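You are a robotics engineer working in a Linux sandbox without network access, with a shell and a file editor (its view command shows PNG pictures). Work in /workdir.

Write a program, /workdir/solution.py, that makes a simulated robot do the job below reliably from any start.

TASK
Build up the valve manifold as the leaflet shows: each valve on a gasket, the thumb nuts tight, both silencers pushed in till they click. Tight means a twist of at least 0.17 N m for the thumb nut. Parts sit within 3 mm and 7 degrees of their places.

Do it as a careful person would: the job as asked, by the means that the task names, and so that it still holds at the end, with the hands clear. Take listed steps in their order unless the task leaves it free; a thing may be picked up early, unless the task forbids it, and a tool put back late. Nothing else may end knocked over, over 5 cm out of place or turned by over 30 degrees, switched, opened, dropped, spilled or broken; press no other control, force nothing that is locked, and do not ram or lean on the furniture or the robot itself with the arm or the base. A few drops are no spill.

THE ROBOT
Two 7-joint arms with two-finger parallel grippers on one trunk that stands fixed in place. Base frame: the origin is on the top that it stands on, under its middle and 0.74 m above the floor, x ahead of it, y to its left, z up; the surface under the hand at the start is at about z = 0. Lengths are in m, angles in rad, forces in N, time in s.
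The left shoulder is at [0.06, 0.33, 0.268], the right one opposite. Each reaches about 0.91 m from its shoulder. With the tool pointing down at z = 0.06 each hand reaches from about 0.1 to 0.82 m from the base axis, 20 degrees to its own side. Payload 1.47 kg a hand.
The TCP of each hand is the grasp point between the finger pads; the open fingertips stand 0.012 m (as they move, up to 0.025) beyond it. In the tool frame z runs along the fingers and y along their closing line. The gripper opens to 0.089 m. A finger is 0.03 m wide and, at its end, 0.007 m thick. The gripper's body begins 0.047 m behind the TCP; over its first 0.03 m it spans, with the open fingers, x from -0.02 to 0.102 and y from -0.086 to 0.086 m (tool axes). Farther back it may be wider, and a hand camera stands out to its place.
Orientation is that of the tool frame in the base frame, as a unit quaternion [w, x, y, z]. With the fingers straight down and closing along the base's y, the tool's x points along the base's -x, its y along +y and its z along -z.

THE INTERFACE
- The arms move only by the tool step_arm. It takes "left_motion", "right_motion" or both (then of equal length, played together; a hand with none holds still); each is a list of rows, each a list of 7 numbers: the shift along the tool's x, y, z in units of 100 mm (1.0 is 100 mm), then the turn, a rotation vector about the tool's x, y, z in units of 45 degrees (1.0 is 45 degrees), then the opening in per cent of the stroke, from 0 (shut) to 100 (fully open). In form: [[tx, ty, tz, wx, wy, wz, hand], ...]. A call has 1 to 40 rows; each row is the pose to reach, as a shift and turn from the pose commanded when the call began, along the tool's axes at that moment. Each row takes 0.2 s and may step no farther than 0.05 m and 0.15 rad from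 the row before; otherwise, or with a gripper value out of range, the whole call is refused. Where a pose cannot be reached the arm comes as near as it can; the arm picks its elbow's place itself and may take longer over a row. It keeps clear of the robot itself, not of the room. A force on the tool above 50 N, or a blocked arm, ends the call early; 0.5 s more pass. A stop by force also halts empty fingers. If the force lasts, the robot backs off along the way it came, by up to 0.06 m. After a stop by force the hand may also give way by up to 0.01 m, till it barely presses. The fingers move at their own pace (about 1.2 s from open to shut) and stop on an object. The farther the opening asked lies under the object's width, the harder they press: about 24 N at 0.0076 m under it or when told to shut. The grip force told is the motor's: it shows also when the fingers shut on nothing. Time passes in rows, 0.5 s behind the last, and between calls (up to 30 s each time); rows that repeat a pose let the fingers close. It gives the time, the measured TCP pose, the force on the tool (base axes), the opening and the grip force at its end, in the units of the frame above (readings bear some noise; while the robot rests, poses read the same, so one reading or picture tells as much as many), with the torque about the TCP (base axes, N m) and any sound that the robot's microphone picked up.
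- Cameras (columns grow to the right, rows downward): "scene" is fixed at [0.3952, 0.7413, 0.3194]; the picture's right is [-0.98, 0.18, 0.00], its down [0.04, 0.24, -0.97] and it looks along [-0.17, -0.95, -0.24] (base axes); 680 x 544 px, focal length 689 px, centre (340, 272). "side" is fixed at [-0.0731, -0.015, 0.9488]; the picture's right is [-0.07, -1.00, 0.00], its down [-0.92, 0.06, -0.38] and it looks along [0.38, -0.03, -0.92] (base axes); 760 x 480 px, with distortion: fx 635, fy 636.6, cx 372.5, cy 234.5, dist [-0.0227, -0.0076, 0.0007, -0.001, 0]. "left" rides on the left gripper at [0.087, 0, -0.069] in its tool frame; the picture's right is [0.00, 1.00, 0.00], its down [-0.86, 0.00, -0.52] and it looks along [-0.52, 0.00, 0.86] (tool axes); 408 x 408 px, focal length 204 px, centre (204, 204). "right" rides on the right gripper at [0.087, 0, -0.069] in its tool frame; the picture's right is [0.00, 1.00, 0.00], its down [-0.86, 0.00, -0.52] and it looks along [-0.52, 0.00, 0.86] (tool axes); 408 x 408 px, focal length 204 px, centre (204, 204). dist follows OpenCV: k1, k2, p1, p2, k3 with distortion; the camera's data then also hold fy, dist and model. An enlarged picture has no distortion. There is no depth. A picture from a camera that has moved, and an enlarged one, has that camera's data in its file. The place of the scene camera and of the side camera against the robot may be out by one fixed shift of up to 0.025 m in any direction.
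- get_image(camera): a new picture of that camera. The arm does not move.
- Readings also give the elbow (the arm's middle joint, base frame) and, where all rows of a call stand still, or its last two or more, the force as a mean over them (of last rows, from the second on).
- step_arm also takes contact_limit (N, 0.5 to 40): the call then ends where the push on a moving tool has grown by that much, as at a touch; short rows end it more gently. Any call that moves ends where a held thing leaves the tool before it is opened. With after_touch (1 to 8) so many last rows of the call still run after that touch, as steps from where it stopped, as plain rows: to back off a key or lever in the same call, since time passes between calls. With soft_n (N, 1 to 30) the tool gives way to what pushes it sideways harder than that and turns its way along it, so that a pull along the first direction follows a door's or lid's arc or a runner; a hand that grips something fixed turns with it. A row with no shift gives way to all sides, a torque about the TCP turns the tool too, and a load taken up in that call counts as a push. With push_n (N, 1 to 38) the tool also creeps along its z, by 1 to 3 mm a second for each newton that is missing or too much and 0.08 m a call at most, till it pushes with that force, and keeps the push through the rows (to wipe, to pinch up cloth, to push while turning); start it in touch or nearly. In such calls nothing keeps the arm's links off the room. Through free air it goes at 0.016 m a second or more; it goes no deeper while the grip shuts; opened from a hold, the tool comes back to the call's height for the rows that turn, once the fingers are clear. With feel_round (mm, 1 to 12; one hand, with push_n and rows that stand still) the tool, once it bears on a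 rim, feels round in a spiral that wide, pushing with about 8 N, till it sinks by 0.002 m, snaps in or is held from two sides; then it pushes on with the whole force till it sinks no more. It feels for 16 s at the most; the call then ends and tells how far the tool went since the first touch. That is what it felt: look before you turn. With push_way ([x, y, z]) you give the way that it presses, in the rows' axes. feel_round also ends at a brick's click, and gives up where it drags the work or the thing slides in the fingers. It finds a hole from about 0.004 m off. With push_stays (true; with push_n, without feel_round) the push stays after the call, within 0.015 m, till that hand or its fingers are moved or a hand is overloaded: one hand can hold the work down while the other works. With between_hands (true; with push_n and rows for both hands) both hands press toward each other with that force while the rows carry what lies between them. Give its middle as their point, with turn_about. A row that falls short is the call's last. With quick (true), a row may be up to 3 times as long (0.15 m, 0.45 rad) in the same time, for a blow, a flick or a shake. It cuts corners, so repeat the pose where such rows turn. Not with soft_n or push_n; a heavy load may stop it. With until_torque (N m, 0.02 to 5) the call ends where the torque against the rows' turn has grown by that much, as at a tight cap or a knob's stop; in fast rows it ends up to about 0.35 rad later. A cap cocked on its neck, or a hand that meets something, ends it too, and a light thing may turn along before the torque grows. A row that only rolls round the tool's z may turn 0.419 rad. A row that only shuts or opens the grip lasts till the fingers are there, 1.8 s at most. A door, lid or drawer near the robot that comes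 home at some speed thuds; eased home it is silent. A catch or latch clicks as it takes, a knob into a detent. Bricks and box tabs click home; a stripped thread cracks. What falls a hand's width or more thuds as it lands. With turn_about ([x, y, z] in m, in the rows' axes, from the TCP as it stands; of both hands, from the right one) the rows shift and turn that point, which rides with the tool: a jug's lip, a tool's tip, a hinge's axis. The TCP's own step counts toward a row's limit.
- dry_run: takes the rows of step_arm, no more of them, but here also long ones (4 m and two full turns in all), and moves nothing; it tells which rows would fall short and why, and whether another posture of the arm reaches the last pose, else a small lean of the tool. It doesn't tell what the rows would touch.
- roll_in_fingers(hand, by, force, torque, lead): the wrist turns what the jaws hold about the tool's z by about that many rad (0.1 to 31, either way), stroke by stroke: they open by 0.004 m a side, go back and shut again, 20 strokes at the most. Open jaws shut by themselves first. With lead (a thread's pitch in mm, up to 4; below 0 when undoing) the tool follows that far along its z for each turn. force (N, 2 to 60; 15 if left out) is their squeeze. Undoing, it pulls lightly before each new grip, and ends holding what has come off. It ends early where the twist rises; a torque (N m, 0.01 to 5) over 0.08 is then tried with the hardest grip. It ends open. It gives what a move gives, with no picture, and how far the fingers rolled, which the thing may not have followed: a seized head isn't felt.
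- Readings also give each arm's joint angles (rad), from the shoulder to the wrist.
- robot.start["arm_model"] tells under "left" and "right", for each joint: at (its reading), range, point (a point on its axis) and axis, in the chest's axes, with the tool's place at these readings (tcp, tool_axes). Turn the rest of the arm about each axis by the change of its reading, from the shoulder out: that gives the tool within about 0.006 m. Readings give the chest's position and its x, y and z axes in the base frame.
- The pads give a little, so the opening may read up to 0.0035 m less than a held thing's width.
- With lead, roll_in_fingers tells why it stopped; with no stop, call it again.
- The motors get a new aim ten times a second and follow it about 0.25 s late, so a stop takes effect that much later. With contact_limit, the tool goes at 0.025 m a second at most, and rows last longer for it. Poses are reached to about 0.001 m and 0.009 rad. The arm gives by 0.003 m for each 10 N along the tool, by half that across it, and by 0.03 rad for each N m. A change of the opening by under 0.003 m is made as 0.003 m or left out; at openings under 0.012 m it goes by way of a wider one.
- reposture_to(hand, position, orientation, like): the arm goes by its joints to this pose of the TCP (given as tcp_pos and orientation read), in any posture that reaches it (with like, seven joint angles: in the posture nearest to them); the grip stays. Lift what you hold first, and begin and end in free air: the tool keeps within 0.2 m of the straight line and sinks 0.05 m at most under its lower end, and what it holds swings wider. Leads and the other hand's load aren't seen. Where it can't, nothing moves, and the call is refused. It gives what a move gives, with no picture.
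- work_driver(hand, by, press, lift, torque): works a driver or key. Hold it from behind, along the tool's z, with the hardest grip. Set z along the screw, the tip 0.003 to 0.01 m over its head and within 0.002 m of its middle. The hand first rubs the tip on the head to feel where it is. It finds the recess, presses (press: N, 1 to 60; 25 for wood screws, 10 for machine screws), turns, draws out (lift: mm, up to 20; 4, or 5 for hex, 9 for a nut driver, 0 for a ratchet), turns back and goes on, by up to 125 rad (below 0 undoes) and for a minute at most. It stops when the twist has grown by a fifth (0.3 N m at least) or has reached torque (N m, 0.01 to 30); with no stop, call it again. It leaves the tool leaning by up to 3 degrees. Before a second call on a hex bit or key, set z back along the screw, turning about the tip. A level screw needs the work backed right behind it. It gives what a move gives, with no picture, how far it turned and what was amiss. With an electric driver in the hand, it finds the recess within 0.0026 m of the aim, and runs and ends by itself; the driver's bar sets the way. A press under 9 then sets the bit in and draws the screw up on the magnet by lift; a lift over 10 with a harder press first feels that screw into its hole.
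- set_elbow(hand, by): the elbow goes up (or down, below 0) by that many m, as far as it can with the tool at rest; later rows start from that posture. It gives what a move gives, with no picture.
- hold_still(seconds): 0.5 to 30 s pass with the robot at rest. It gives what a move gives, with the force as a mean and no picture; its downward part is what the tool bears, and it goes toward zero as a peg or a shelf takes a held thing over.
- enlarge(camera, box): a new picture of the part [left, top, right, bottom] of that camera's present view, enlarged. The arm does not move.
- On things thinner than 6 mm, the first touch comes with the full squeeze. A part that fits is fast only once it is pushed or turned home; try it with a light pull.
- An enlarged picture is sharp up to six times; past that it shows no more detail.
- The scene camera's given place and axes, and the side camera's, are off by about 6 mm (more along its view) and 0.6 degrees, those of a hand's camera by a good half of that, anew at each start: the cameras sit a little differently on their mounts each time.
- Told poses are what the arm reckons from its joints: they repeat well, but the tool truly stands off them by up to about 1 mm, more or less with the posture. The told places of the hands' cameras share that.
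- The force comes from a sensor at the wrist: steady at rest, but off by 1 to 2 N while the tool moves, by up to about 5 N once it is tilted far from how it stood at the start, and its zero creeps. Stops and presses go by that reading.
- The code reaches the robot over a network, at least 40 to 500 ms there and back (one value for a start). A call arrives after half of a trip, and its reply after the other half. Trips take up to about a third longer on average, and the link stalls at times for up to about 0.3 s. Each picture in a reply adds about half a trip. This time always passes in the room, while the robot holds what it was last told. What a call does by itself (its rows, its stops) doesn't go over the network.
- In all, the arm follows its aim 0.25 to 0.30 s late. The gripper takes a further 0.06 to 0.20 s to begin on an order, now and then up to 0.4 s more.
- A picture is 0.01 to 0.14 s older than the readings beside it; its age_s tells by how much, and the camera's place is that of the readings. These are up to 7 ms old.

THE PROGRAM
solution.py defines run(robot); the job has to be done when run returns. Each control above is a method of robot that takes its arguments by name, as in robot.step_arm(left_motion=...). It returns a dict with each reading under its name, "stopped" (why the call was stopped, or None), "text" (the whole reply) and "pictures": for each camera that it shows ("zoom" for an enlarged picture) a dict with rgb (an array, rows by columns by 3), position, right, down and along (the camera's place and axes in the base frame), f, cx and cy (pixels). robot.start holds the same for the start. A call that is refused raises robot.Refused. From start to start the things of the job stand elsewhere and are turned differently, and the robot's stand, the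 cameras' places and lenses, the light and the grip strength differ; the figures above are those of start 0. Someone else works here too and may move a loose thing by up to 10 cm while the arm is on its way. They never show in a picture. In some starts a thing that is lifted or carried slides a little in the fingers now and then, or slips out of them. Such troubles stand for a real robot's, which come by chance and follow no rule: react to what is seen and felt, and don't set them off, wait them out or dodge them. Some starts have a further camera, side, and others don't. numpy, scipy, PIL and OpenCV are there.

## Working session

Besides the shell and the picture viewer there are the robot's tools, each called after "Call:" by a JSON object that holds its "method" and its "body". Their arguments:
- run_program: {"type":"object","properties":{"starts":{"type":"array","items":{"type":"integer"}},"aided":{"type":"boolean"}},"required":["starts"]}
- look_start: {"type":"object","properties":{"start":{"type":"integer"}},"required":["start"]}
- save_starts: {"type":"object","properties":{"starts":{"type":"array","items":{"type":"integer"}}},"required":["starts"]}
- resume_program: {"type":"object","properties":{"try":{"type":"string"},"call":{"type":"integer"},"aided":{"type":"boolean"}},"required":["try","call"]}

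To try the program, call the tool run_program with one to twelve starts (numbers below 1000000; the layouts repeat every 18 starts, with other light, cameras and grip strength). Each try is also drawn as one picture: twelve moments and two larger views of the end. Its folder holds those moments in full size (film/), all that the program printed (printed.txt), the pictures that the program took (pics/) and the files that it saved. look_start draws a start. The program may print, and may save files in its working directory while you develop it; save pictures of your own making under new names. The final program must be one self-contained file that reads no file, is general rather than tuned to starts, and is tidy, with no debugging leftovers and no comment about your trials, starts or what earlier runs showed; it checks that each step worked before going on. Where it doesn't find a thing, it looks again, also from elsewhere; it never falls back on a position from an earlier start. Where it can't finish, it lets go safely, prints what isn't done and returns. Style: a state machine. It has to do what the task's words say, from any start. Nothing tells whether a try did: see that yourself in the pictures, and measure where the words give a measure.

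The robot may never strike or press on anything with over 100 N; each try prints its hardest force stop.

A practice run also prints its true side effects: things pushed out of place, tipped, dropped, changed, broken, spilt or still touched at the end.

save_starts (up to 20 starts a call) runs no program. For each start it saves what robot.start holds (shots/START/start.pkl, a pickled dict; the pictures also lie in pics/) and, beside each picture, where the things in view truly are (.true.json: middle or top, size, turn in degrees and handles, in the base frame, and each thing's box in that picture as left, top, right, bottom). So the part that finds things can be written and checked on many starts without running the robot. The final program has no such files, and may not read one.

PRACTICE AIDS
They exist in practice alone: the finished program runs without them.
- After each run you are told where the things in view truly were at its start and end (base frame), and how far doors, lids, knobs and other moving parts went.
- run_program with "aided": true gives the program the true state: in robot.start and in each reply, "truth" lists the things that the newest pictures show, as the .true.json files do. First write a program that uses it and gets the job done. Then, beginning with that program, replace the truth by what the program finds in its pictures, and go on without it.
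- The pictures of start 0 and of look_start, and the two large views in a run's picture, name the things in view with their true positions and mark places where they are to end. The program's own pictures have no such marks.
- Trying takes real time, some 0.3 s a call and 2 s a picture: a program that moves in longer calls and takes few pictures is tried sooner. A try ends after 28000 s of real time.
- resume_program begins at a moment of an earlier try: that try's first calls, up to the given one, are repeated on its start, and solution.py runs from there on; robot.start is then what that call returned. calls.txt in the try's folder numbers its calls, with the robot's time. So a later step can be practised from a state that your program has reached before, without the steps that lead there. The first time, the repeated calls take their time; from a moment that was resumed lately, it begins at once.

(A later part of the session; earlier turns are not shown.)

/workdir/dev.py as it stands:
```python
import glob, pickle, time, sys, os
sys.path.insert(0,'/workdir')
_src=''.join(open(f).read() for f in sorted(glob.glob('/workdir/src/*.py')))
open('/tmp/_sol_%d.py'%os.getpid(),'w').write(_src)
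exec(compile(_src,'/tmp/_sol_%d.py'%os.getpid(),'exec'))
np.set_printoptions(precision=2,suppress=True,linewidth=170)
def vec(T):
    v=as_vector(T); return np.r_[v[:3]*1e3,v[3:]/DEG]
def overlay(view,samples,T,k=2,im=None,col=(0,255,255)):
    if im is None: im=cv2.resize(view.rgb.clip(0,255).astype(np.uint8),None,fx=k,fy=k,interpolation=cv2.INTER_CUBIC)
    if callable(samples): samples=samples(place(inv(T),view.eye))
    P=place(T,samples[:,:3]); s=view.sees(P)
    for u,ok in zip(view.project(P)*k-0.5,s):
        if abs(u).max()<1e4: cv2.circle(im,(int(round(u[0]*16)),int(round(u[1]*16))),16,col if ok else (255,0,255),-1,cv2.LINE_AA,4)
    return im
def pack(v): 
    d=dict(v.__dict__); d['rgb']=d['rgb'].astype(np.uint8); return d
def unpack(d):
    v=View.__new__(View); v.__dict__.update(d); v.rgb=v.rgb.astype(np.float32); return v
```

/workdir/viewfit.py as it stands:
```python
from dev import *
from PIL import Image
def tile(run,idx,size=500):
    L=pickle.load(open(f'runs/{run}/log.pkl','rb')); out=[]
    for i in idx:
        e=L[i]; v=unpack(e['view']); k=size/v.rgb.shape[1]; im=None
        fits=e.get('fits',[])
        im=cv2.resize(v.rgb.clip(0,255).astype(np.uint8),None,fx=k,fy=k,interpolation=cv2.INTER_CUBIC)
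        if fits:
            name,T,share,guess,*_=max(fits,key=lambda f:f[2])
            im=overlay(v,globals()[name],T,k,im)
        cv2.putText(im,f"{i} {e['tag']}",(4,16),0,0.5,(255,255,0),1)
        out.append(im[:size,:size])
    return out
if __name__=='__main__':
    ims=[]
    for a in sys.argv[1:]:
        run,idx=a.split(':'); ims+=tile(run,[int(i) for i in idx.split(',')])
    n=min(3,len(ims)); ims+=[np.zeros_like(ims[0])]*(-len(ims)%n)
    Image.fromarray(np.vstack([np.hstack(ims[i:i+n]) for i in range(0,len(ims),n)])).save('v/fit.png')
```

View /workdir/runs/028_start40/film.png

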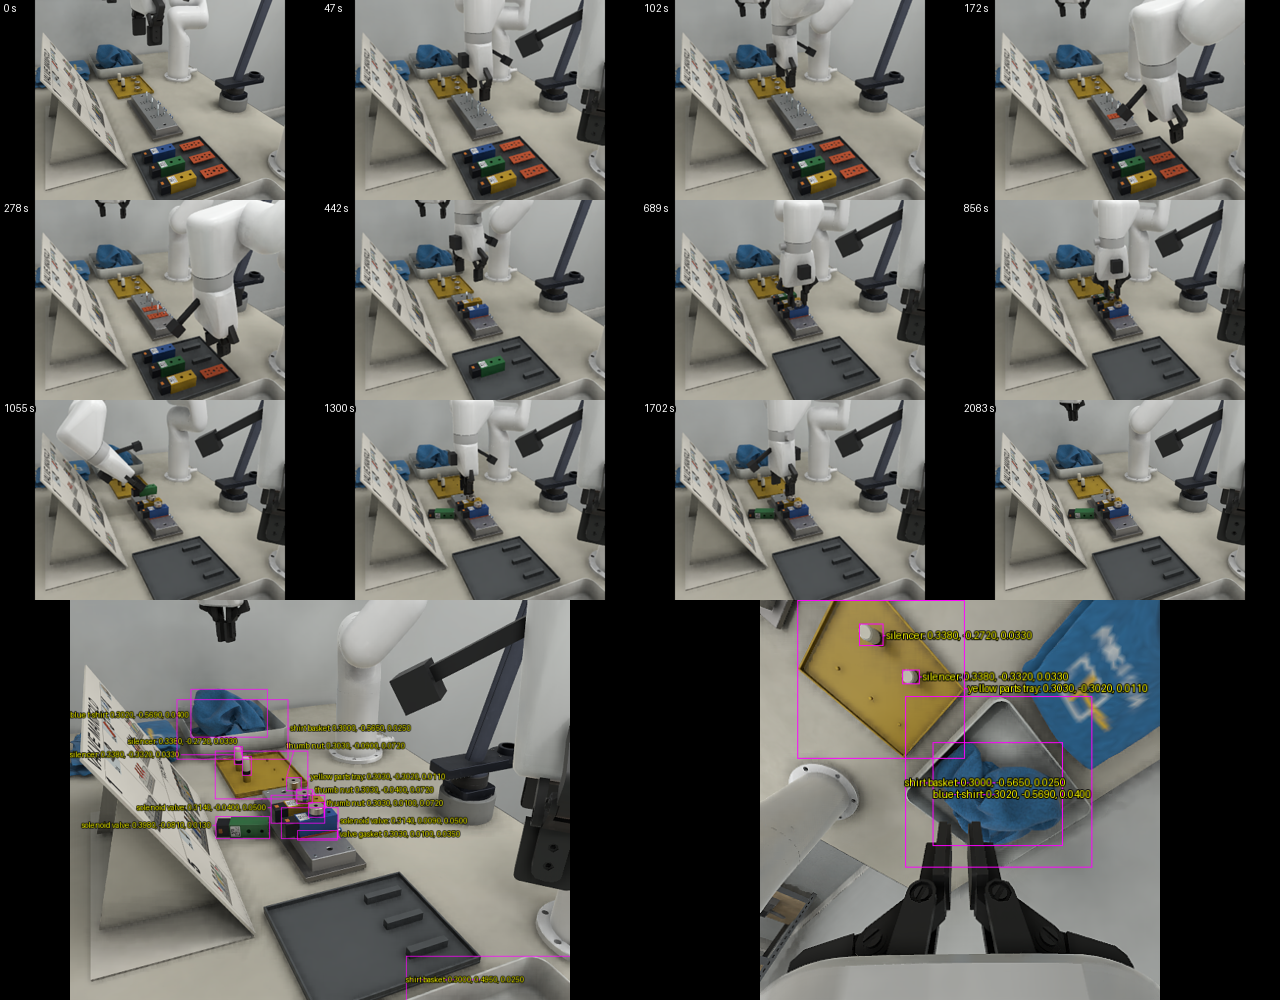

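```bash
cd /workdir && sed -n '138,152p;258,312p;346,375p' runs/028_start40/o.txt | cut -c1-250
```

```text
CARRY #335 474s cpu 27 green valve on station 3
   truth ('solenoid valve', [0.367, 0.223, 0.05], -90.0, 0)
   fit follow_load v57 share 0.84 moved [-0.64  0.16  0.01 -0.12  0.6   0.01] at [355.69 222.92  35.57] up [0.   0.01 1.  ]
   yaw -180 tilt 0 [ 1.02  0.2   0.03  2.13 -0.01  0.81  1.06]
LOWER #340 480s cpu 27 green valve on station 3
   truth ('solenoid valve', [0.314, -0.091, 0.097], -90.0, 0)
   fit follow_load v58 share 0.94 moved [-0.11  0.08 -0.54 -0.01  0.06  0.07] at [302.38 -91.2   82.93] up [-0. -0.  1.]
   #343 484s {'contact_limit': 5} 23 | row 6: TOUCH | [303.9 -90.6 107.4] F [0.2, 0.9, -1.2] T [-0.06, 0.04, -0.01] w 0.0259 27.9 q7 1.056
   #344 503s {'push_n': 8, 'feel_round': 2.5, 'push_way': [-0.0, 0.0, 1.0]} 2 | None | [302.6 -88.9  68.7] F [9.0, -0.7, 8.3] T [0.06, 0.12, -0.04] w 0.0259 27.7 q7 1.08 the left tool went since the first touch=[-0.0012, 0.0016, -0.0002]
   #345 504s {'contact_limit': 5} 1 | None | [302.4 -88.9  68.7] F [9.3, -1.9, 5.3] T [-0.05, -0.03, -0.03] w 0.0259 27.8 q7 1.094
PRINT LOWER: the left hand fell short of its pose
RECOVER #347 508s cpu 28 green valve on station 3
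CHECK #350 511s cpu 28 green valve on station 3
   truth ('valve gasket', [0.302, -0.089, 0.035], -87.0, 0) ('solenoid valve', [0.313, -0.089, 0.05], -89.0, 0)
   fit check v60 share 0.96 moved [ 0.02  0.49 -1.52 -0.11 -0.65  0.83] at [303.4  -89.45  35.06] up [ 0.01 -0.    1.  ]
   grasp [ 268.79 -356.06   18.19] (0, 0, 11.5) depth 6.5 yaw 170 roll 0 tilt -12 gap 0.005 width 0.0241 27.7 held [   1.95    0.     33.03 -179.04    0.     18.57]
CARRY #629 1006s cpu 73 thumb nut on station 3
   #631 1009s {} 7 | None | [ 294.4 -169.2  143.6] F [-0.2, 0.1, 0.5] T [0.0, -0.03, -0.01] w 0.0439 0.0 q7 0.464 heard=thud
PRINT CARRY: TEST DROP
RECOVER #631 1009s cpu 73 thumb nut on station 3
CHECK #634 1013s cpu 73 thumb nut on station 3
   truth ('solenoid valve', [0.313, -0.089, 0.05], -89.0, 0)
   fit check v88 share 0.22 moved [-0.03 -0.05 13.37  0.11 -0.09  0.  ] at [303.33 -90.06  78.66] up [0. 0. 1.]
FIND #640 1021s cpu 74 thumb nut on station 3
   stock v89 strewn=True 7.4s [('sil', [289, -193, 34], 0.92), ('sil', [263, -100, 37], 0.83), ('sil', [264, -77, 43], 0.81), ('thu', [263, -44, 18], 0.79), ('thu', [325, -92, 77], 0.71), ('sil', [339, -333, 35], 0.92), ('sil', [339, -272, 36], 0.91)
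   truth ('solenoid valve', [0.313, -0.089, 0.05], -89.0, 0)
   fit inspect v90 share 0.61 moved [13.02  4.6  -1.21 -0.36 19.23  0.2 ] at [318.63 -87.46  60.65] up [-1.   -0.    0.01]
PICK #650 1039s cpu 82 thumb nut on station 3
   #657 1052s {'contact_limit': 5} 21 | None | [339.7 -86.8  82.7] F [-0.1, 0.7, 0.2] T [-0.07, -0.06, 0.03] w 0.0335 0.0 q7 -2.81
   #659 1055s {'contact_limit': 12} 6 | None | [339.6 -87.3 113.1] F [0.2, 0.2, -1.0] T [-0.11, -0.09, 0.05] w 0.0263 28.2 q7 -2.789
   grasp [332.63 -87.27  60.79] (0, 0, 14) depth 6.0 yaw 1 roll 0 tilt 45 gap 0.005 width 0.0263 28.2 held [ -0.48   0.    30.98 166.64   0.   -68.06]
CARRY #659 1055s cpu 82 thumb nut on station 3
   truth ('solenoid valve', [0.313, -0.088, 0.08], -86.0, 1)
   fit follow_load v91 share 0.66 moved [ 0.53 -0.57 -0.18  0.18 -1.    0.  ] at [317.93 -86.95  91.29] up [ 1. -0. -0.]
   #662 REPOSTURE [0.62 0.38 0.   1.86 0.19 1.67 0.22] [0.578, -0.22, 0.059, 2.559, 0.3, 0.81, -1.702] [0.333, -0.0845, 0.139] stopped (right hand): the held thing left the tool; the commanded pose is now the measured one
PRINT CARRY: the right hand was stopped: stopped (right hand): the held thing left the tool; the commanded pose is now the measured one
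RECOVER #662 1059s cpu 82 thumb nut on station 3
CHECK #669 1067s cpu 82 thumb nut on station 3
   fit check v93 share 0.17 moved [ 0.05  0.06 -0.49 -0.15  0.04  0.  ] at [303.42 -89.96  64.8 ] up [ 0. -0.  1.]
FIND #675 1074s cpu 83 thumb nut on station 3
   stock v94 strewn=True 8.1s [('sil', [323, -42, 95], 0.76), ('sil', [325, -2, 94], 0.75), ('thu', [291, -198, 14], 0.8), ('thu', [346, -9, 18], 0.67), ('sil', [339, -333, 35], 0.92), ('sil', [339, -272, 36], 0.91), ('gas', [315, 26, 45], 0.88)] ['g
   fit study v96 share 0.33 moved [ 19.12 -10.42  -0.45  -2.76 -23.5    0.66] at [357.93   0.4   -0.29] up [-0.94  0.    0.34]
   truth ('thumb nut', [0.288, -0.199, 0.014], -100.0, 141)
   fit inspect v97 share 0.59 moved [  -6.95   -8.1    15.84 -135.45  -22.94  -83.96] at [ 291.22 -209.85   11.78] up [-1. -0.  0.]
   truth ('thumb nut', [0.288, -0.199, 0.014], -100.0, 141)
   truth ('thumb nut', [0.288, -0.199, 0.014], -100.0, 141)
   fit study v99 share 0.79 moved [ 0.88 -0.09  1.24 17.41 -8.42 39.24] at [ 288.29 -194.23   21.07] up [-0.58  0.03 -0.82]
PICK #705 1127s cpu 96 thumb nut on station 3
   #712 1143s {'contact_limit': 5} 20 | None | [ 288.8 -200.7   37.7] F [-0.4, 0.3, 0.5] T [-0.04, -0.03, -0.02] w 0.0338 0.0 q7 -2.143
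   #714 1146s {'contact_limit': 12} 6 | None | [ 288.  -200.2   66.6] F [-0.6, 0.2, 0.0] T [-0.02, -0.05, -0.02] w 0.0241 27.8 q7 -1.936
   grasp [ 288.62 -200.85   11.67] (0, 0, 11.5) depth 3.5 yaw -87 roll 0 tilt 24 gap 0.005 width 0.0241 27.8 held [  -0.53   -0.     16.87   88.89   -0.   -156.52]
SET_ASIDE #714 1146s cpu 96 thumb nut on station 3
   #719 1160s {'contact_limit': 5} 10 | row 10: TOUCH | [ 335.8 -265.6   34.5] F [-0.2, -0.1, 0.8] T [-0.09, -0.07, -0.02] w 0.0241 27.9 q7 0.377
   yaw 140 tilt -30 [-0.02 -0.02  0.01  2.56  0.38  1.05  0.43]
FIND #721 1163s cpu 100 thumb nut on station 3
   stock v100 strewn=True 5.4s [('sil', [339, -334, 36], 0.95), ('sil', [339, -272, 36], 0.94), ('sil', [322, -247, 35], 0.85), ('thu', [327, -163, 18], 0.68), ('sil', [323, -42, 95], 0.76), ('sil', [325, -2, 94], 0.75), ('gas', [315, 26, 45], 0.88)]
   fit inspect v101 share 0.36 moved [-0.16 -0.41  0.   -0.12  0.06 -0.  ] at [ 327.2  -172.74   16.03] up [-0.96 -0.06  0.26]
   fit study v103 share 0.30 moved [-2.55 -0.02  0.05 -0.06 -0.23  0.  ] at [ 326.67 -173.31   18.32] up [-0.96 -0.05  0.26]
   stock v104 strewn=False 2.4s [('sil', [339, -333, 36], 0.94), ('sil', [339, -272, 35], 0.89), ('thu', [320, -253, 17], 0.84), ('sil', [344, -170, 34], 0.7), ('sil', [323, -42, 95], 0.76), ('sil', [325, -2, 94], 0.75), ('gas', [315, 26, 45], 0.88)]
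   truth ('thumb nut', [0.322, -0.253, 0.017], 50.0, 90)
   fit inspect v105 share 0.76 moved [ 1.85 -0.16 -0.24  0.96  1.13 -0.03] at [ 328.07 -259.67   15.6 ] up [-1.   -0.   -0.02]
PICK #751 1217s cpu 110 thumb nut on station 3
   #758 1231s {'contact_limit': 5} 21 | None | [ 310.6 -244.4   35.5] F [0.3, -0.7, 0.1] T [0.1, 0.0, 0.09] w 0.0335 0.2 q7 2.904
   #760 1234s {'contact_limit': 12} 6 | None | [ 309.9 -244.8   65.6] F [0.3, -0.5, -0.3] T [0.09, 0.0, 0.07] w 0.0241 27.7 q7 2.765
   grasp [ 317.29 -250.74   15.36] (0, 0, 14) depth 6.0 yaw 140 roll 0 tilt 55 gap 0.005 width 0.0241 27.7 held [  -3.03    0.     30.54 -171.19   -0.     55.61]
CARRY #760 1234s cpu 110 thumb nut on station 3
   truth ('thumb nut', [0.321, -0.254, 0.047], 50.0, 90) ('silencer', [0.338, -0.272, 0.033], 90.0, 0)
   fit follow_load v106 share 0.71 moved [-0.56  0.41 -0.49  0.01  0.56  0.  ] at [ 328.48 -259.6    45.02] up [ 1.   -0.   -0.01]
   yaw 170 tilt -35 [ 0.54  0.17 -0.04  2.22  0.39  1.28  0.45]
LOWER #765 1242s cpu 110 thumb nut on station 3
NEXT_STEP #859 1407s cpu 114 silencer in the left exhaust
FIND #859 1407s cpu 114 silencer in the left exhaust
   stock v116 strewn=False 2.0s [('sil', [339, -332, 37], 0.93), ('sil', [339, -272, 35], 0.91), ('sil', [323, -42, 95], 0.76), ('sil', [325, -2, 94], 0.75), ('gas', [315, 26, 45], 0.88)] ['grey', 'yellow']
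   fit inspect v117 share 0.55 moved [-1.49 -8.48 33.   -0.1  -0.96 -0.  ] at [323.4  -10.77  97.34] up [ 0.01 -0.    1.  ]
   fit study v119 share 0.62 moved [   1.14   21.2   -23.77   21.45   15.51 -101.29] at [325.47  18.97  40.57] up [-0.39  0.01  0.92]
PICK #879 1436s cpu 121 silencer in the left exhaust
   #886 1455s {'contact_limit': 5} 20 | None | [320.7   0.3 107.8] F [-0.4, -0.2, 0.3] T [0.04, -0.05, 0.01] w 0.0248 0.0 q7 -0.415
PRINT PICK: the fingers didn't close on the silencer
RECOVER #887 1457s cpu 122 silencer in the left exhaust
CHECK #890 1460s cpu 122 silencer in the left exhaust
   fit check v121 share 0.00 moved [-0.05  0.   -1.03 -0.02 -0.19 -0.  ] at [303.32  63.94  18.61] up [ 0. -0.  1.]
FIND #896 1467s cpu 123 silencer in the left exhaust
   stock v122 strewn=True 9.6s [('thu', [327, -37, 76], 0.78), ('sil', [323, 6, 96], 0.84), ('sil', [343, -36, 93], 0.8), ('sil', [262, -41, 25], 0.79), ('sil', [303, -69, 95], 0.77), ('sil', [310, 16, 88], 0.67), ('sil', [339, -332, 37], 0.93), ('si
   truth ('thumb nut', [0.303, 0.01, 0.072], 5.0, 0)
   fit inspect v123 share 0.62 moved [  1.76  -0.21 -30.18   1.47   0.05   0.01] at [324.43   4.39  35.4 ] up [-0.01 -0.    1.  ]
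PICK #906 1488s cpu 134 silencer in the left exhaust
   #913 1511s {'contact_limit': 5} 21 | None | [324.8   3.8 110.8] F [-0.1, -0.4, 0.5] T [0.09, -0.04, 0.02] w 0.0248 0.1 q7 -0.667
PRINT PICK: the fingers didn't close on the silencer
RECOVER #914 1513s cpu 144 silencer in the left exhaust
CHECK #921 1521s cpu 144 silencer in the left exhaust
   fit check v125 share 0.00 moved [-0.06 -0.   -1.24  0.   -0.2  -0.  ] at [303.32  63.93  18.4 ] up [ 0. -0.  1.]
FIND #927 1527s cpu 145 silencer in the left exhaust
   stock v126 strewn=True 13.6s [('thu', [327, -37, 76], 0.81), ('sil', [325, -24, 92], 0.89), ('sil', [324, 12, 91], 0.8), ('sil', [347, -18, 34], 0.79), ('sil', [270, -26, 64], 0.75), ('sil', [307, -76, 93], 0.74), ('sil', [339, -332, 37], 0.93), (
   fit inspect v127 share 0.56 moved [ -3.09 -29.24  -4.7  -67.25  54.77  44.91] at [357.33 -33.18  62.41] up [-1. -0.  0.]
   fit study v129 share 0.56 moved [ -3.35   4.66  36.18 178.48  -0.05   2.68] at [320.03 -25.26  99.36] up [-0.38  0.04 -0.93]
PICK #947 1563s cpu 161 silencer in the left exhaust
   #954 1581s {'contact_limit': 5} 20 | None | [322.8 -33.1 112.3] F [-0.7, 0.2, 0.5] T [-0.05, -0.06, -0.05] w 0.0252 0.0 q7 -2.084
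PRINT PICK: the fingers didn't close on the silencer
RECOVER #955 1582s cpu 162 silencer in the left exhaust
CHECK #962 1590s cpu 162 silencer in the left exhaust
```

```bash
cd /workdir && grep -n "^PRINT\|^NEXT_STEP" runs/028_start37/o.txt | cut -c1-120 | sed -n 5,22p; awk '/NEXT_STEP.*valve on station 1/{f=1} f{print NR": "$0} /NEXT_STEP.*valve on station 3/{exit}' runs/028_start37/o.txt | cut -c1-220 | grep -v "^[0-9]*: [A-Z_]* #" | head -90
```

```text
79:NEXT_STEP #242 281s cpu 17 gasket on station 1
83:NEXT_STEP #248 285s cpu 18 gasket on station 2
87:NEXT_STEP #254 289s cpu 19 blue valve on station 1
97:PRINT CARRY: TEST DROP
112:PRINT PICK: the blue valve didn't come up in the fingers
141:NEXT_STEP #373 472s cpu 46 yellow valve on station 2
151:PRINT CARRY: TEST DROP
177:NEXT_STEP #440 574s cpu 59 green valve on station 3
199:NEXT_STEP #477 640s cpu 61 blue valve on station 1
203:NEXT_STEP #483 644s cpu 62 yellow valve on station 2
207:NEXT_STEP #489 648s cpu 63 thumb nut on station 1
218:PRINT CARRY: TEST DROP
261:NEXT_STEP #629 868s cpu 82 thumb nut on station 2
272:PRINT CARRY: TEST DROP
324:NEXT_STEP #789 1135s cpu 116 thumb nut on station 3
366:NEXT_STEP #905 1318s cpu 122 thumb nut on station 1
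370:NEXT_STEP #911 1322s cpu 123 thumb nut on station 2
374:NEXT_STEP #917 1326s cpu 124 silencer in the left exhaust
89:    stock v45 strewn=False 1.1s [('yel', [354, 178, 19], 0.92), ('blu', [355, 70, 20], 0.89), ('gre', [354, 124, 21], 0.83)] ['grey']
90:    truth ('solenoid valve', [0.366, 0.07, 0.019], -90.0, 0)
91:    fit inspect v46 share 0.88 moved [ 0.53  0.1  -0.9  -0.07 -0.65  0.03] at [355.29  69.79   5.43] up [ 0.01 -0.    1.  ]
93:    #271 312s {'contact_limit': 5} 21 | None | [355.3  69.8  38. ] F [-0.3, 0.1, 0.0] T [-0.05, -0.06, 0.03] w 0.0365 0.0 q7 0.735
94:    #273 315s {'contact_limit': 12} 6 | None | [355.6  70.1  68. ] F [-0.7, -0.1, -1.5] T [-0.04, -0.12, 0.01] w 0.0261 28.5 q7 0.723
95:    grasp [355.15  69.85  23.43] (0, 0, 18) depth 10.0 yaw -180 roll 0 tilt 0 gap 0.005 width 0.0261 28.5 held [  0.19   0.    32.57 180.     0.    -0.71]
97: PRINT CARRY: TEST DROP
100:    truth ('solenoid valve', [0.318, -0.069, 0.049], -92.0, 9) ('valve gasket', [0.303, -0.09, 0.035], -90.0, 0)
101:    fit check v48 share 0.15 moved [-0.04  0.06  0.24 -0.07 -0.06 -0.46] at [303.41 -90.17  37.29] up [ 0. -0.  1.]
103:    stock v49 strewn=True 5.8s [('blu', [308, -68, 48], 0.92), ('yel', [354, 178, 19], 0.92), ('gre', [354, 124, 21], 0.83)] ['grey']
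104:    truth ('solenoid valve', [0.318, -0.069, 0.049], -92.0, 9) ('valve gasket', [0.303, -0.09, 0.035], -90.0, 0)
105:    fit inspect v50 share 0.70 moved [-0.39  2.63  2.17  8.13  0.52 -0.35] at [307.32 -67.54  35.61] up [ 0.   -0.02  1.  ]
106:    truth ('solenoid valve', [0.318, -0.069, 0.049], -92.0, 9) ('valve gasket', [0.303, -0.09, 0.035], -90.0, 0)
107:    truth ('solenoid valve', [0.318, -0.069, 0.049], -92.0, 9) ('valve gasket', [0.303, -0.09, 0.035], -90.0, 0)
108:    fit study v52 share 0.93 moved [-0.09 -1.11  2.15 -0.15  0.08  0.23] at [307.47 -71.25  36.19] up [ 0.01 -0.16  0.99]
110:    #311 373s {'contact_limit': 5} 21 | None | [323.4 -66.1  68.4] F [-0.3, 0.1, 0.4] T [-0.05, -0.07, 0.02] w 0.0313 0.1 q7 0.754
111:    #313 376s {'contact_limit': 12} 6 | row 6: the held thing left the tool | [325.3 -62.5  90.2] F [-0.4, 0.1, 0.3] T [-0.04, -0.08, 0.02] w 0.0 19.5 q7 0.771
112: PRINT PICK: the blue valve didn't come up in the fingers
115:    truth ('solenoid valve', [0.319, -0.066, 0.049], -99.0, 8) ('valve gasket', [0.303, -0.091, 0.035], -91.0, 0)
116:    fit check v54 share 0.14 moved [ 0.07 -0.11  0.27  0.24 -0.23  1.44] at [303.52 -90.35  37.32] up [0. 0. 1.]
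118:    stock v55 strewn=True 6.5s [('blu', [309, -65, 47], 0.91), ('yel', [354, 178, 19], 0.92), ('gre', [354, 124, 21], 0.83)] ['grey']
119:    truth ('solenoid valve', [0.319, -0.066, 0.049], -99.0, 8)
120:    fit inspect v56 share 0.62 moved [-0.37  2.89  1.35  7.85  0.91  0.57] at [309.09 -63.5   34.19] up [ 0.01 -0.01  1.  ]
121:    truth ('solenoid valve', [0.319, -0.066, 0.049], -99.0, 8)
122:    truth ('solenoid valve', [0.319, -0.066, 0.049], -99.0, 8)
123:    fit study v58 share 0.88 moved [-0.58 -0.88  2.52 -0.51  1.05  0.33] at [308.28 -66.98  35.89] up [ 0.   -0.15  0.99]
125:    #353 434s {'contact_limit': 5} 21 | None | [319.6 -66.5  55.9] F [-0.3, 0.1, -0.2] T [-0.05, -0.07, 0.02] w 0.0887 0.0 q7 -0.728
126:    #355 437s {'contact_limit': 12} 6 | None | [319.6 -66.4  86.1] F [-0.5, 0.3, -1.4] T [-0.08, -0.1, 0.02] w 0.0861 27.6 q7 -0.723
127:    grasp [319.43 -66.52  49.77] (11, 0, 14) depth 7.0 yaw 81 roll 0 tilt 0 gap 0.005 width 0.0861 27.6 held [   2.19   11.     20.27  122.67 -122.67   -9.49]
129:    truth ('solenoid valve', [0.32, -0.066, 0.078], -98.0, 8)
130:    fit follow_load v59 share 0.98 moved [ 0.48  1.82 -0.9   1.34 -0.19  0.36] at [309.15 -65.35  64.66] up [ 0.   -0.13  0.99]
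131:    yaw 90 tilt -7 [ 1.02  0.31  0.04  1.99 -0.09  0.95 -0.47]
133:    truth ('solenoid valve', [0.314, -0.091, 0.097], -90.0, 1)
134:    fit follow_load v60 share 0.98 moved [ 0.   -0.09  0.48  0.12  0.15  0.07] at [303.37 -90.26  84.03] up [-0.01  0.    1.  ]
135:    #363 446s {'contact_limit': 5} 24 | row 15: TOUCH | [313.7 -92.1  77.1] F [-0.3, 0.9, -1.8] T [-0.03, -0.06, 0.01] w 0.0861 27.2 q7 -0.452
136:    #364 464s {'push_n': 8, 'feel_round': 1.5, 'push_way': [0.13, 0.0, 0.99]} 2 | None | [313.6 -92.1  57.5] F [-2.1, 0.6, 6.6] T [0.01, -0.02, 0.0] w 0.0861 27.6 q7 -0.447 the left tool went since the first touch=[0
137:    #365 465s {'contact_limit': 5} 1 | row 1: TOUCH | [313.9 -91.5  57.1] F [-0.3, -1.0, -0.2] T [-0.05, 0.02, 0.05] w 0.0861 26.9 q7 -0.457
139:    truth ('solenoid valve', [0.314, -0.09, 0.05], -91.0, 0) ('valve gasket', [0.303, -0.09, 0.035], -91.0, 0)
140:    fit check v62 share 0.94 moved [ 0.29  0.55 -0.48 -0.45 -0.23 -1.17] at [303.74 -89.68  36.56] up [ 0.   -0.01  1.  ]
143:    stock v63 strewn=False 0.9s [('yel', [354, 178, 19], 0.94), ('gre', [354, 124, 22], 0.81)] ['grey']
144:    truth ('solenoid valve', [0.365, 0.178, 0.019], -90.0, 0)
145:    fit inspect v64 share 0.90 moved [ 0.03  0.03 -0.11  0.02  0.02  0.01] at [354.31 178.25   5.28] up [0.01 0.01 1.  ]
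147:    #390 495s {'contact_limit': 5} 21 | None | [354.4 177.3  37.7] F [-0.5, 0.1, 0.1] T [-0.06, -0.08, 0.03] w 0.0357 0.0 q7 0.504
148:    #392 498s {'contact_limit': 12} 6 | None | [354.3 177.9  68.1] F [-0.4, 0.2, -1.8] T [-0.07, -0.06, 0.02] w 0.0261 28.1 q7 0.49
149:    grasp [354.21 178.1   23.28] (0, 0, 18) depth 10.0 yaw -180 roll 0 tilt 0 gap 0.005 width 0.0261 28.1 held [  -0.09    0.     32.72 -180.     -0.      0.52]
151: PRINT CARRY: TEST DROP
154:    truth ('valve gasket', [0.303, -0.14, 0.035], -90.0, 0)
155:    fit check v66 share 0.16 moved [ 0.07 -0.06  0.32  0.16  0.03  0.18] at [ 303.56 -140.29   37.41] up [-0.  0.  1.]
157:    stock v67 strewn=True 8.2s [('yel', [322, -37, 44], 0.92), ('gre', [354, 124, 22], 0.81)] ['grey']
158:    truth ('solenoid valve', [0.332, -0.04, 0.047], 77.0, 180)
159:    fit inspect v68 share 0.78 moved [  -0.14    0.7    25.65 -179.87    0.61   -1.11] at [321.77 -37.69  32.82] up [0.01 0.01 1.  ]
161:    #420 545s {'contact_limit': 5} 21 | None | [322.  -38.5  66.3] F [-0.4, 0.0, -0.1] T [-0.04, -0.05, 0.02] w 0.036 0.1 q7 0.728
162:    #422 548s {'contact_limit': 12} 6 | None | [321.7 -38.2  96.4] F [-0.4, 0.0, -1.9] T [-0.02, -0.07, 0.02] w 0.0261 28.0 q7 0.73
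163:    grasp [321.63 -37.79  50.82] (0, 0, 18) depth 10.0 yaw 167 roll 0 tilt 0 gap 0.005 width 0.0261 28.0 held [ -0.38   0.    33.48 180.    -0.    -0.56]
165:    truth ('solenoid valve', [0.332, -0.041, 0.077], 77.0, 180)
166:    fit follow_load v69 share 0.75 moved [-1.69  0.06 -0.23 -0.09  1.08 -0.12] at [319.72 -37.4   62.69] up [-0.01  0.01  1.  ]
167:    yaw -180 tilt 1 [ 1.06  0.33  0.04  1.96 -0.04  0.86  1.13]
169:    truth ('solenoid valve', [0.316, -0.14, 0.099], 90.0, 179)
170:    fit follow_load v70 share 0.77 moved [ 0.67 -0.11  0.65  0.16 -0.63  0.08] at [ 304.23 -139.86   84.51] up [0.01 0.01 1.  ]
171:    #430 555s {'contact_limit': 5} 23 | row 5: TOUCH | [ 304.6 -140.   106.8] F [-0.7, -0.1, -1.6] T [-0.01, -0.09, 0.02] w 0.0261 28.4 q7 1.103
172:    #431 565s {'push_n': 8, 'feel_round': 2.5, 'push_way': [-0.0, -0.0, 1.0]} 2 | row 2: it sank and bears again, or is held from two sides | [ 303.2 -139.1   69.6] F [0.4, -0.1, -0.1] T [-0.08, -0.03, 0.0] w 0.0261 
173:    #432 566s {'contact_limit': 5} 1 | None | [ 303.2 -139.1   69.6] F [-0.3, 0.7, 2.3] T [-0.03, 0.04, 0.0] w 0.0261 27.5 q7 1.117
175:    truth ('solenoid valve', [0.313, -0.139, 0.05], 90.0, 180) ('valve gasket', [0.302, -0.139, 0.035], -89.0, 0)
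176:    fit check v72 share 0.65 moved [-0.1   0.39 -1.08 -0.65 -0.22  0.29] at [ 303.4  -139.85   36.  ] up [ 0.   -0.01  1.  ]
```

```bash
cd /workdir && python viewfit.py 028_start37:64,68,72 028_start40:90,117,123; awk '/NEXT_STEP.*valve on station 2/{f=1} f{print NR": "$0}' runs/028_start41/o.txt | cut -c1-210 | grep -v "^[0-9]*: [A-Z_]* #" | grep -v "fit check" | head -70
```

```text
140:    stock v59 strewn=False 1.1s [('yel', [347, 322, 18], 0.98), ('gre', [345, 267, 20], 0.95), ('gas', [260, 471, 22], 0.82)] ['grey']
141:    truth ('solenoid valve', [0.357, 0.32, 0.019], -91.0, 0)
142:    fit inspect v60 share 0.92 moved [-0.2  -0.37  1.69  0.72 -0.2   0.04] at [346.68 321.46   5.91] up [0.01 0.02 1.  ]
144:    #366 513s {'contact_limit': 5} 21 | None | [346.7 321.4  38.9] F [0.0, -0.3, -0.5] T [0.03, -0.01, 0.0] w 0.0356 0.2 q7 0.056
145:    #368 517s {'contact_limit': 12} 6 | None | [346.6 321.   68.5] F [0.1, -0.2, -2.0] T [0.02, 0.03, 0.0] w 0.026 27.8 q7 0.031
146:    grasp [346.52 321.14  23.9 ] (0, 0, 18) depth 10.0 yaw 179 roll -1 tilt 0 gap 0.005 width 0.026 27.8 held [  -0.12    0.     33.19 -180.      0.      0.78]
148: PRINT CARRY: TEST DROP
151:    truth ('valve gasket', [0.303, 0.011, 0.035], -90.0, 0)
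154:    stock v63 strewn=True 7.0s [('yel', [323, 161, 19], 0.88), ('gre', [345, 267, 20], 0.95), ('gas', [260, 471, 22], 0.82)] ['grey']
155:    truth ('solenoid valve', [0.334, 0.16, 0.019], 89.0, 144)
156:    fit inspect v64 share 0.86 moved [-0.19 -0.15 -0.58  0.12  0.43 -0.15] at [323.08 152.35  30.71] up [ 0.01 -0.59 -0.81]
158:    #396 565s {'contact_limit': 5} 21 | None | [334.2 158.3  28. ] F [0.2, -0.3, -0.2] T [0.04, 0.03, 0.02] w 0.0888 0.1 q7 2.475
159:    #398 568s {'contact_limit': 12} 6 | None | [334.2 158.8  58.1] F [-0.2, -0.5, -1.8] T [0.08, -0.03, 0.01] w 0.086 27.5 q7 2.426
160:    grasp [334.34 160.37  19.49] (11, 0, 14) depth 7.0 yaw -91 roll 0 tilt 12 gap 0.005 width 0.086 27.5 held [ -5.32 -11.    -3.69  18.9   18.9   88.55]
162: PRINT SET_ASIDE: the left arm reaches none of the poses that would do
164:    #404 576s {'contact_limit': 5} 10 | row 10: TOUCH | [334.2 157.9  28.3] F [0.4, -0.1, -0.7] T [0.02, -0.04, 0.01] w 0.086 27.0 q7 2.471
166:    truth ('valve gasket', [0.303, 0.011, 0.035], -90.0, 0)
169:    stock v67 strewn=True 6.1s [('gre', [346, 268, 18], 0.96), ('yel', [324, 161, 19], 0.88), ('gas', [260, 471, 22], 0.82)] ['grey']
170:    truth ('solenoid valve', [0.334, 0.16, 0.019], 89.0, 144)
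171:    fit inspect v68 share 0.20 moved [ -0.79  12.38  27.02 144.74 -15.21   4.54] at [322.93 157.98   0.86] up [0. 0. 1.]
172:    truth ('solenoid valve', [0.334, 0.16, 0.019], 89.0, 144)
173:    truth ('solenoid valve', [0.334, 0.16, 0.019], 89.0, 144)
174:    fit study v70 share 0.81 moved [-0.19 -0.31 -0.92  0.17  0.34 -0.02] at [323.47 152.44  31.06] up [ 0.   -0.57 -0.82]
176:    #443 641s {'contact_limit': 5} 20 | None | [335.1 158.1  31.3] F [0.2, -0.4, -0.5] T [0.01, 0.03, 0.0] w 0.0888 0.2 q7 -2.171
177:    #445 645s {'contact_limit': 12} 6 | None | [334.1 158.7  60.9] F [-0.2, -0.1, -2.1] T [-0.03, -0.01, 0.01] w 0.086 27.6 q7 -1.969
178:    grasp [334.66 160.27  19.64] (11, 0, 14) depth 7.0 yaw 89 roll 0 tilt 24 gap 0.005 width 0.086 27.6 held [  5.37  11.     2.6   45.94 -45.94 -81.24]
180:    #450 654s {'contact_limit': 5} 10 | row 10: TOUCH | [314.8 -92.   52.5] F [-0.4, 0.2, 0.1] T [0.03, 0.03, -0.02] w 0.086 27.3 q7 -0.335
181:    yaw 90 tilt -31 [ 1.11  0.63  0.02  1.56 -0.23  1.46 -0.35]
183:    stock v71 strewn=True 19.2s [('yel', [304, -81, 47], 0.99), ('gre', [346, 268, 18], 0.96), ('gas', [260, 471, 22], 0.82)] ['grey']
184:    truth ('solenoid valve', [0.315, -0.081, 0.046], 52.0, 90)
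185:    fit inspect v72 share 0.35 moved [ 0.37 13.9  14.45 89.34 -1.09 -1.6 ] at [304.34 -80.37  32.67] up [-0.  0.  1.]
186:    truth ('solenoid valve', [0.315, -0.081, 0.046], 52.0, 90)
187:    truth ('solenoid valve', [0.315, -0.081, 0.046], 52.0, 90)
188:    fit study v74 share 0.80 moved [-0.42 -0.42 -0.14 -0.98  0.72 -0.99] at [304.16 -95.13  46.83] up [-0.02 -1.   -0.01]
190:    #479 721s {'contact_limit': 5} 20 | None | [310.6 -81.6  68. ] F [0.1, -0.2, -0.3] T [0.02, 0.04, 0.0] w 0.038 0.1 q7 -2.583
191:    #481 724s {'contact_limit': 12} 6 | None | [311.5 -81.   97.6] F [0.0, -0.7, -2.0] T [0.07, 0.07, -0.06] w 0.0281 28.0 q7 -2.557
192:    grasp [304.19 -81.13  46.75] (0, 0, 14) depth 7.0 yaw 0 roll 0 tilt 45 gap 0.005 width 0.0281 28.0 held [ -9.72 -14.    20.19 -41.07 101.44 101.44]
194:    #486 734s {'contact_limit': 5} 10 | row 10: TOUCH | [ 311.3 -101.7   72.3] F [-0.7, -0.2, 0.0] T [0.08, -0.05, -0.04] w 0.0281 28.0 q7 -0.124
195:    yaw 110 tilt -46 [ 1.1   0.99 -0.01  0.94 -0.09  2.01 -0.13]
197:    stock v75 strewn=True 15.4s [('gre', [346, 268, 18], 0.96), ('gas', [260, 471, 22], 0.82)] ['grey']
198:    stock v76 strewn=False 0.7s [('gre', [346, 268, 19], 0.95), ('gas', [260, 471, 22], 0.82)] ['grey']
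199:    stock v76 strewn=True 0.8s [('gre', [346, 268, 19], 0.95), ('gas', [260, 471, 22], 0.82)] ['grey']
200:    stock v77 strewn=False 1.1s [('gre', [346, 268, 19], 0.95), ('gas', [260, 471, 22], 0.82)] ['grey']
201:    stock v77 strewn=True 1.1s [('gre', [346, 268, 19], 0.95), ('gas', [260, 471, 22], 0.82)] ['grey']
202:    stock v78 strewn=False 0.8s [('gre', [347, 268, 17], 0.91), ('gas', [260, 471, 22], 0.82)] ['grey']
203:    stock v78 strewn=True 0.8s [('gre', [347, 268, 17], 0.91), ('gas', [260, 471, 22], 0.82)] ['grey']
204:    stock v79 strewn=False 1.2s [('gre', [346, 266, 17], 0.95), ('gas', [260, 471, 22], 0.82)] ['grey']
205:    stock v79 strewn=True 1.4s [('gre', [346, 266, 17], 0.95), ('gas', [260, 471, 22], 0.82)] ['grey']
206:    stock v80 strewn=False 1.6s [('gre', [346, 266, 17], 0.95), ('gas', [260, 471, 22], 0.82)] ['grey']
207:    stock v80 strewn=True 13.3s [('yel', [346, -186, 17], 0.67), ('gre', [346, 266, 17], 0.95), ('gas', [260, 471, 22], 0.82)] ['grey']
208:    fit inspect v81 share 0.31 moved [ 0.02  0.08 -0.02 -0.   -0.01 -0.  ] at [ 332.17 -187.06   16.75] up [-0.    1.    0.02]
209:    fit study v83 share 0.24 moved [-0.54 -0.69 -0.59  4.6  -1.11 -0.98] at [ 331.65 -187.64   15.97] up [-0.02  1.   -0.06]
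210:    stock v84 strewn=False 0.9s [('gre', [346, 266, 17], 0.95), ('gas', [260, 471, 22], 0.82)] ['grey']
211:    stock v84 strewn=True 2.1s [('gre', [346, 266, 17], 0.95), ('gas', [260, 471, 22], 0.82)] ['grey']
212:    stock v85 strewn=False 0.7s [('gre', [346, 268, 17], 0.96), ('gas', [260, 471, 22], 0.82)] ['grey']
213:    stock v85 strewn=True 1.8s [('gre', [346, 268, 17], 0.96), ('gas', [260, 471, 22], 0.82)] ['grey']
214:    stock v86 strewn=False 2.0s [('gre', [346, 268, 17], 0.96), ('gas', [260, 471, 22], 0.82)] ['grey', 'yellow']
215:    stock v86 strewn=True 34.3s [('yel', [242, -307, 22], 0.91), ('yel', [235, -202, 20], 0.8), ('gre', [346, 268, 17], 0.96), ('gas', [260, 471, 22], 0.82)] ['grey', 'yellow']
216:    truth ('thumb nut', [0.255, -0.2, 0.013], 93.0, 0)
217:    fit inspect v87 share 0.47 moved [-0.55  1.47  0.31  0.26  0.12 -0.4 ] at [ 221.62 -203.58   21.81] up [-0.03  1.   -0.01]
218:    truth ('thumb nut', [0.255, -0.2, 0.013], 93.0, 0)
219:    truth ('thumb nut', [0.255, -0.2, 0.013], 93.0, 0)
220:    fit study v89 share 0.37 moved [  5.85 -16.7   23.54  -1.04 179.71  -5.79] at [ 244.27 -196.22    3.27] up [ 0.01  1.   -0.06]
221:    fit inspect v90 share 0.31 moved [ 0.49  1.36 -0.36 -0.01  0.01  0.03] at [ 227.53 -308.41   20.47] up [-0.02 -1.    0.  ]
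222:    fit study v92 share 0.36 moved [   5.62   25.38   20.12   24.3  -177.49    7.53] at [ 248.35 -312.07   -3.52] up [ 0.28 -0.96  0.08]
223: PRINT FIND: no yellow valve is to be seen
226:    truth ('valve gasket', [0.303, 0.011, 0.035], -90.0, 0)
229:    stock v95 strewn=False 0.7s [('gre', [345, 267, 20], 0.93), ('gas', [260, 471, 22], 0.82)] ['grey', 'yellow']
230:    stock v95 strewn=True 0.8s [('gre', [345, 267, 20], 0.93), ('gas', [260, 471, 22], 0.82)] ['grey', 'yellow']
231:    stock v96 strewn=False 1.1s [('gre', [345, 267, 20], 0.93), ('gas', [260, 471, 22], 0.82)] ['grey', 'yellow']
```

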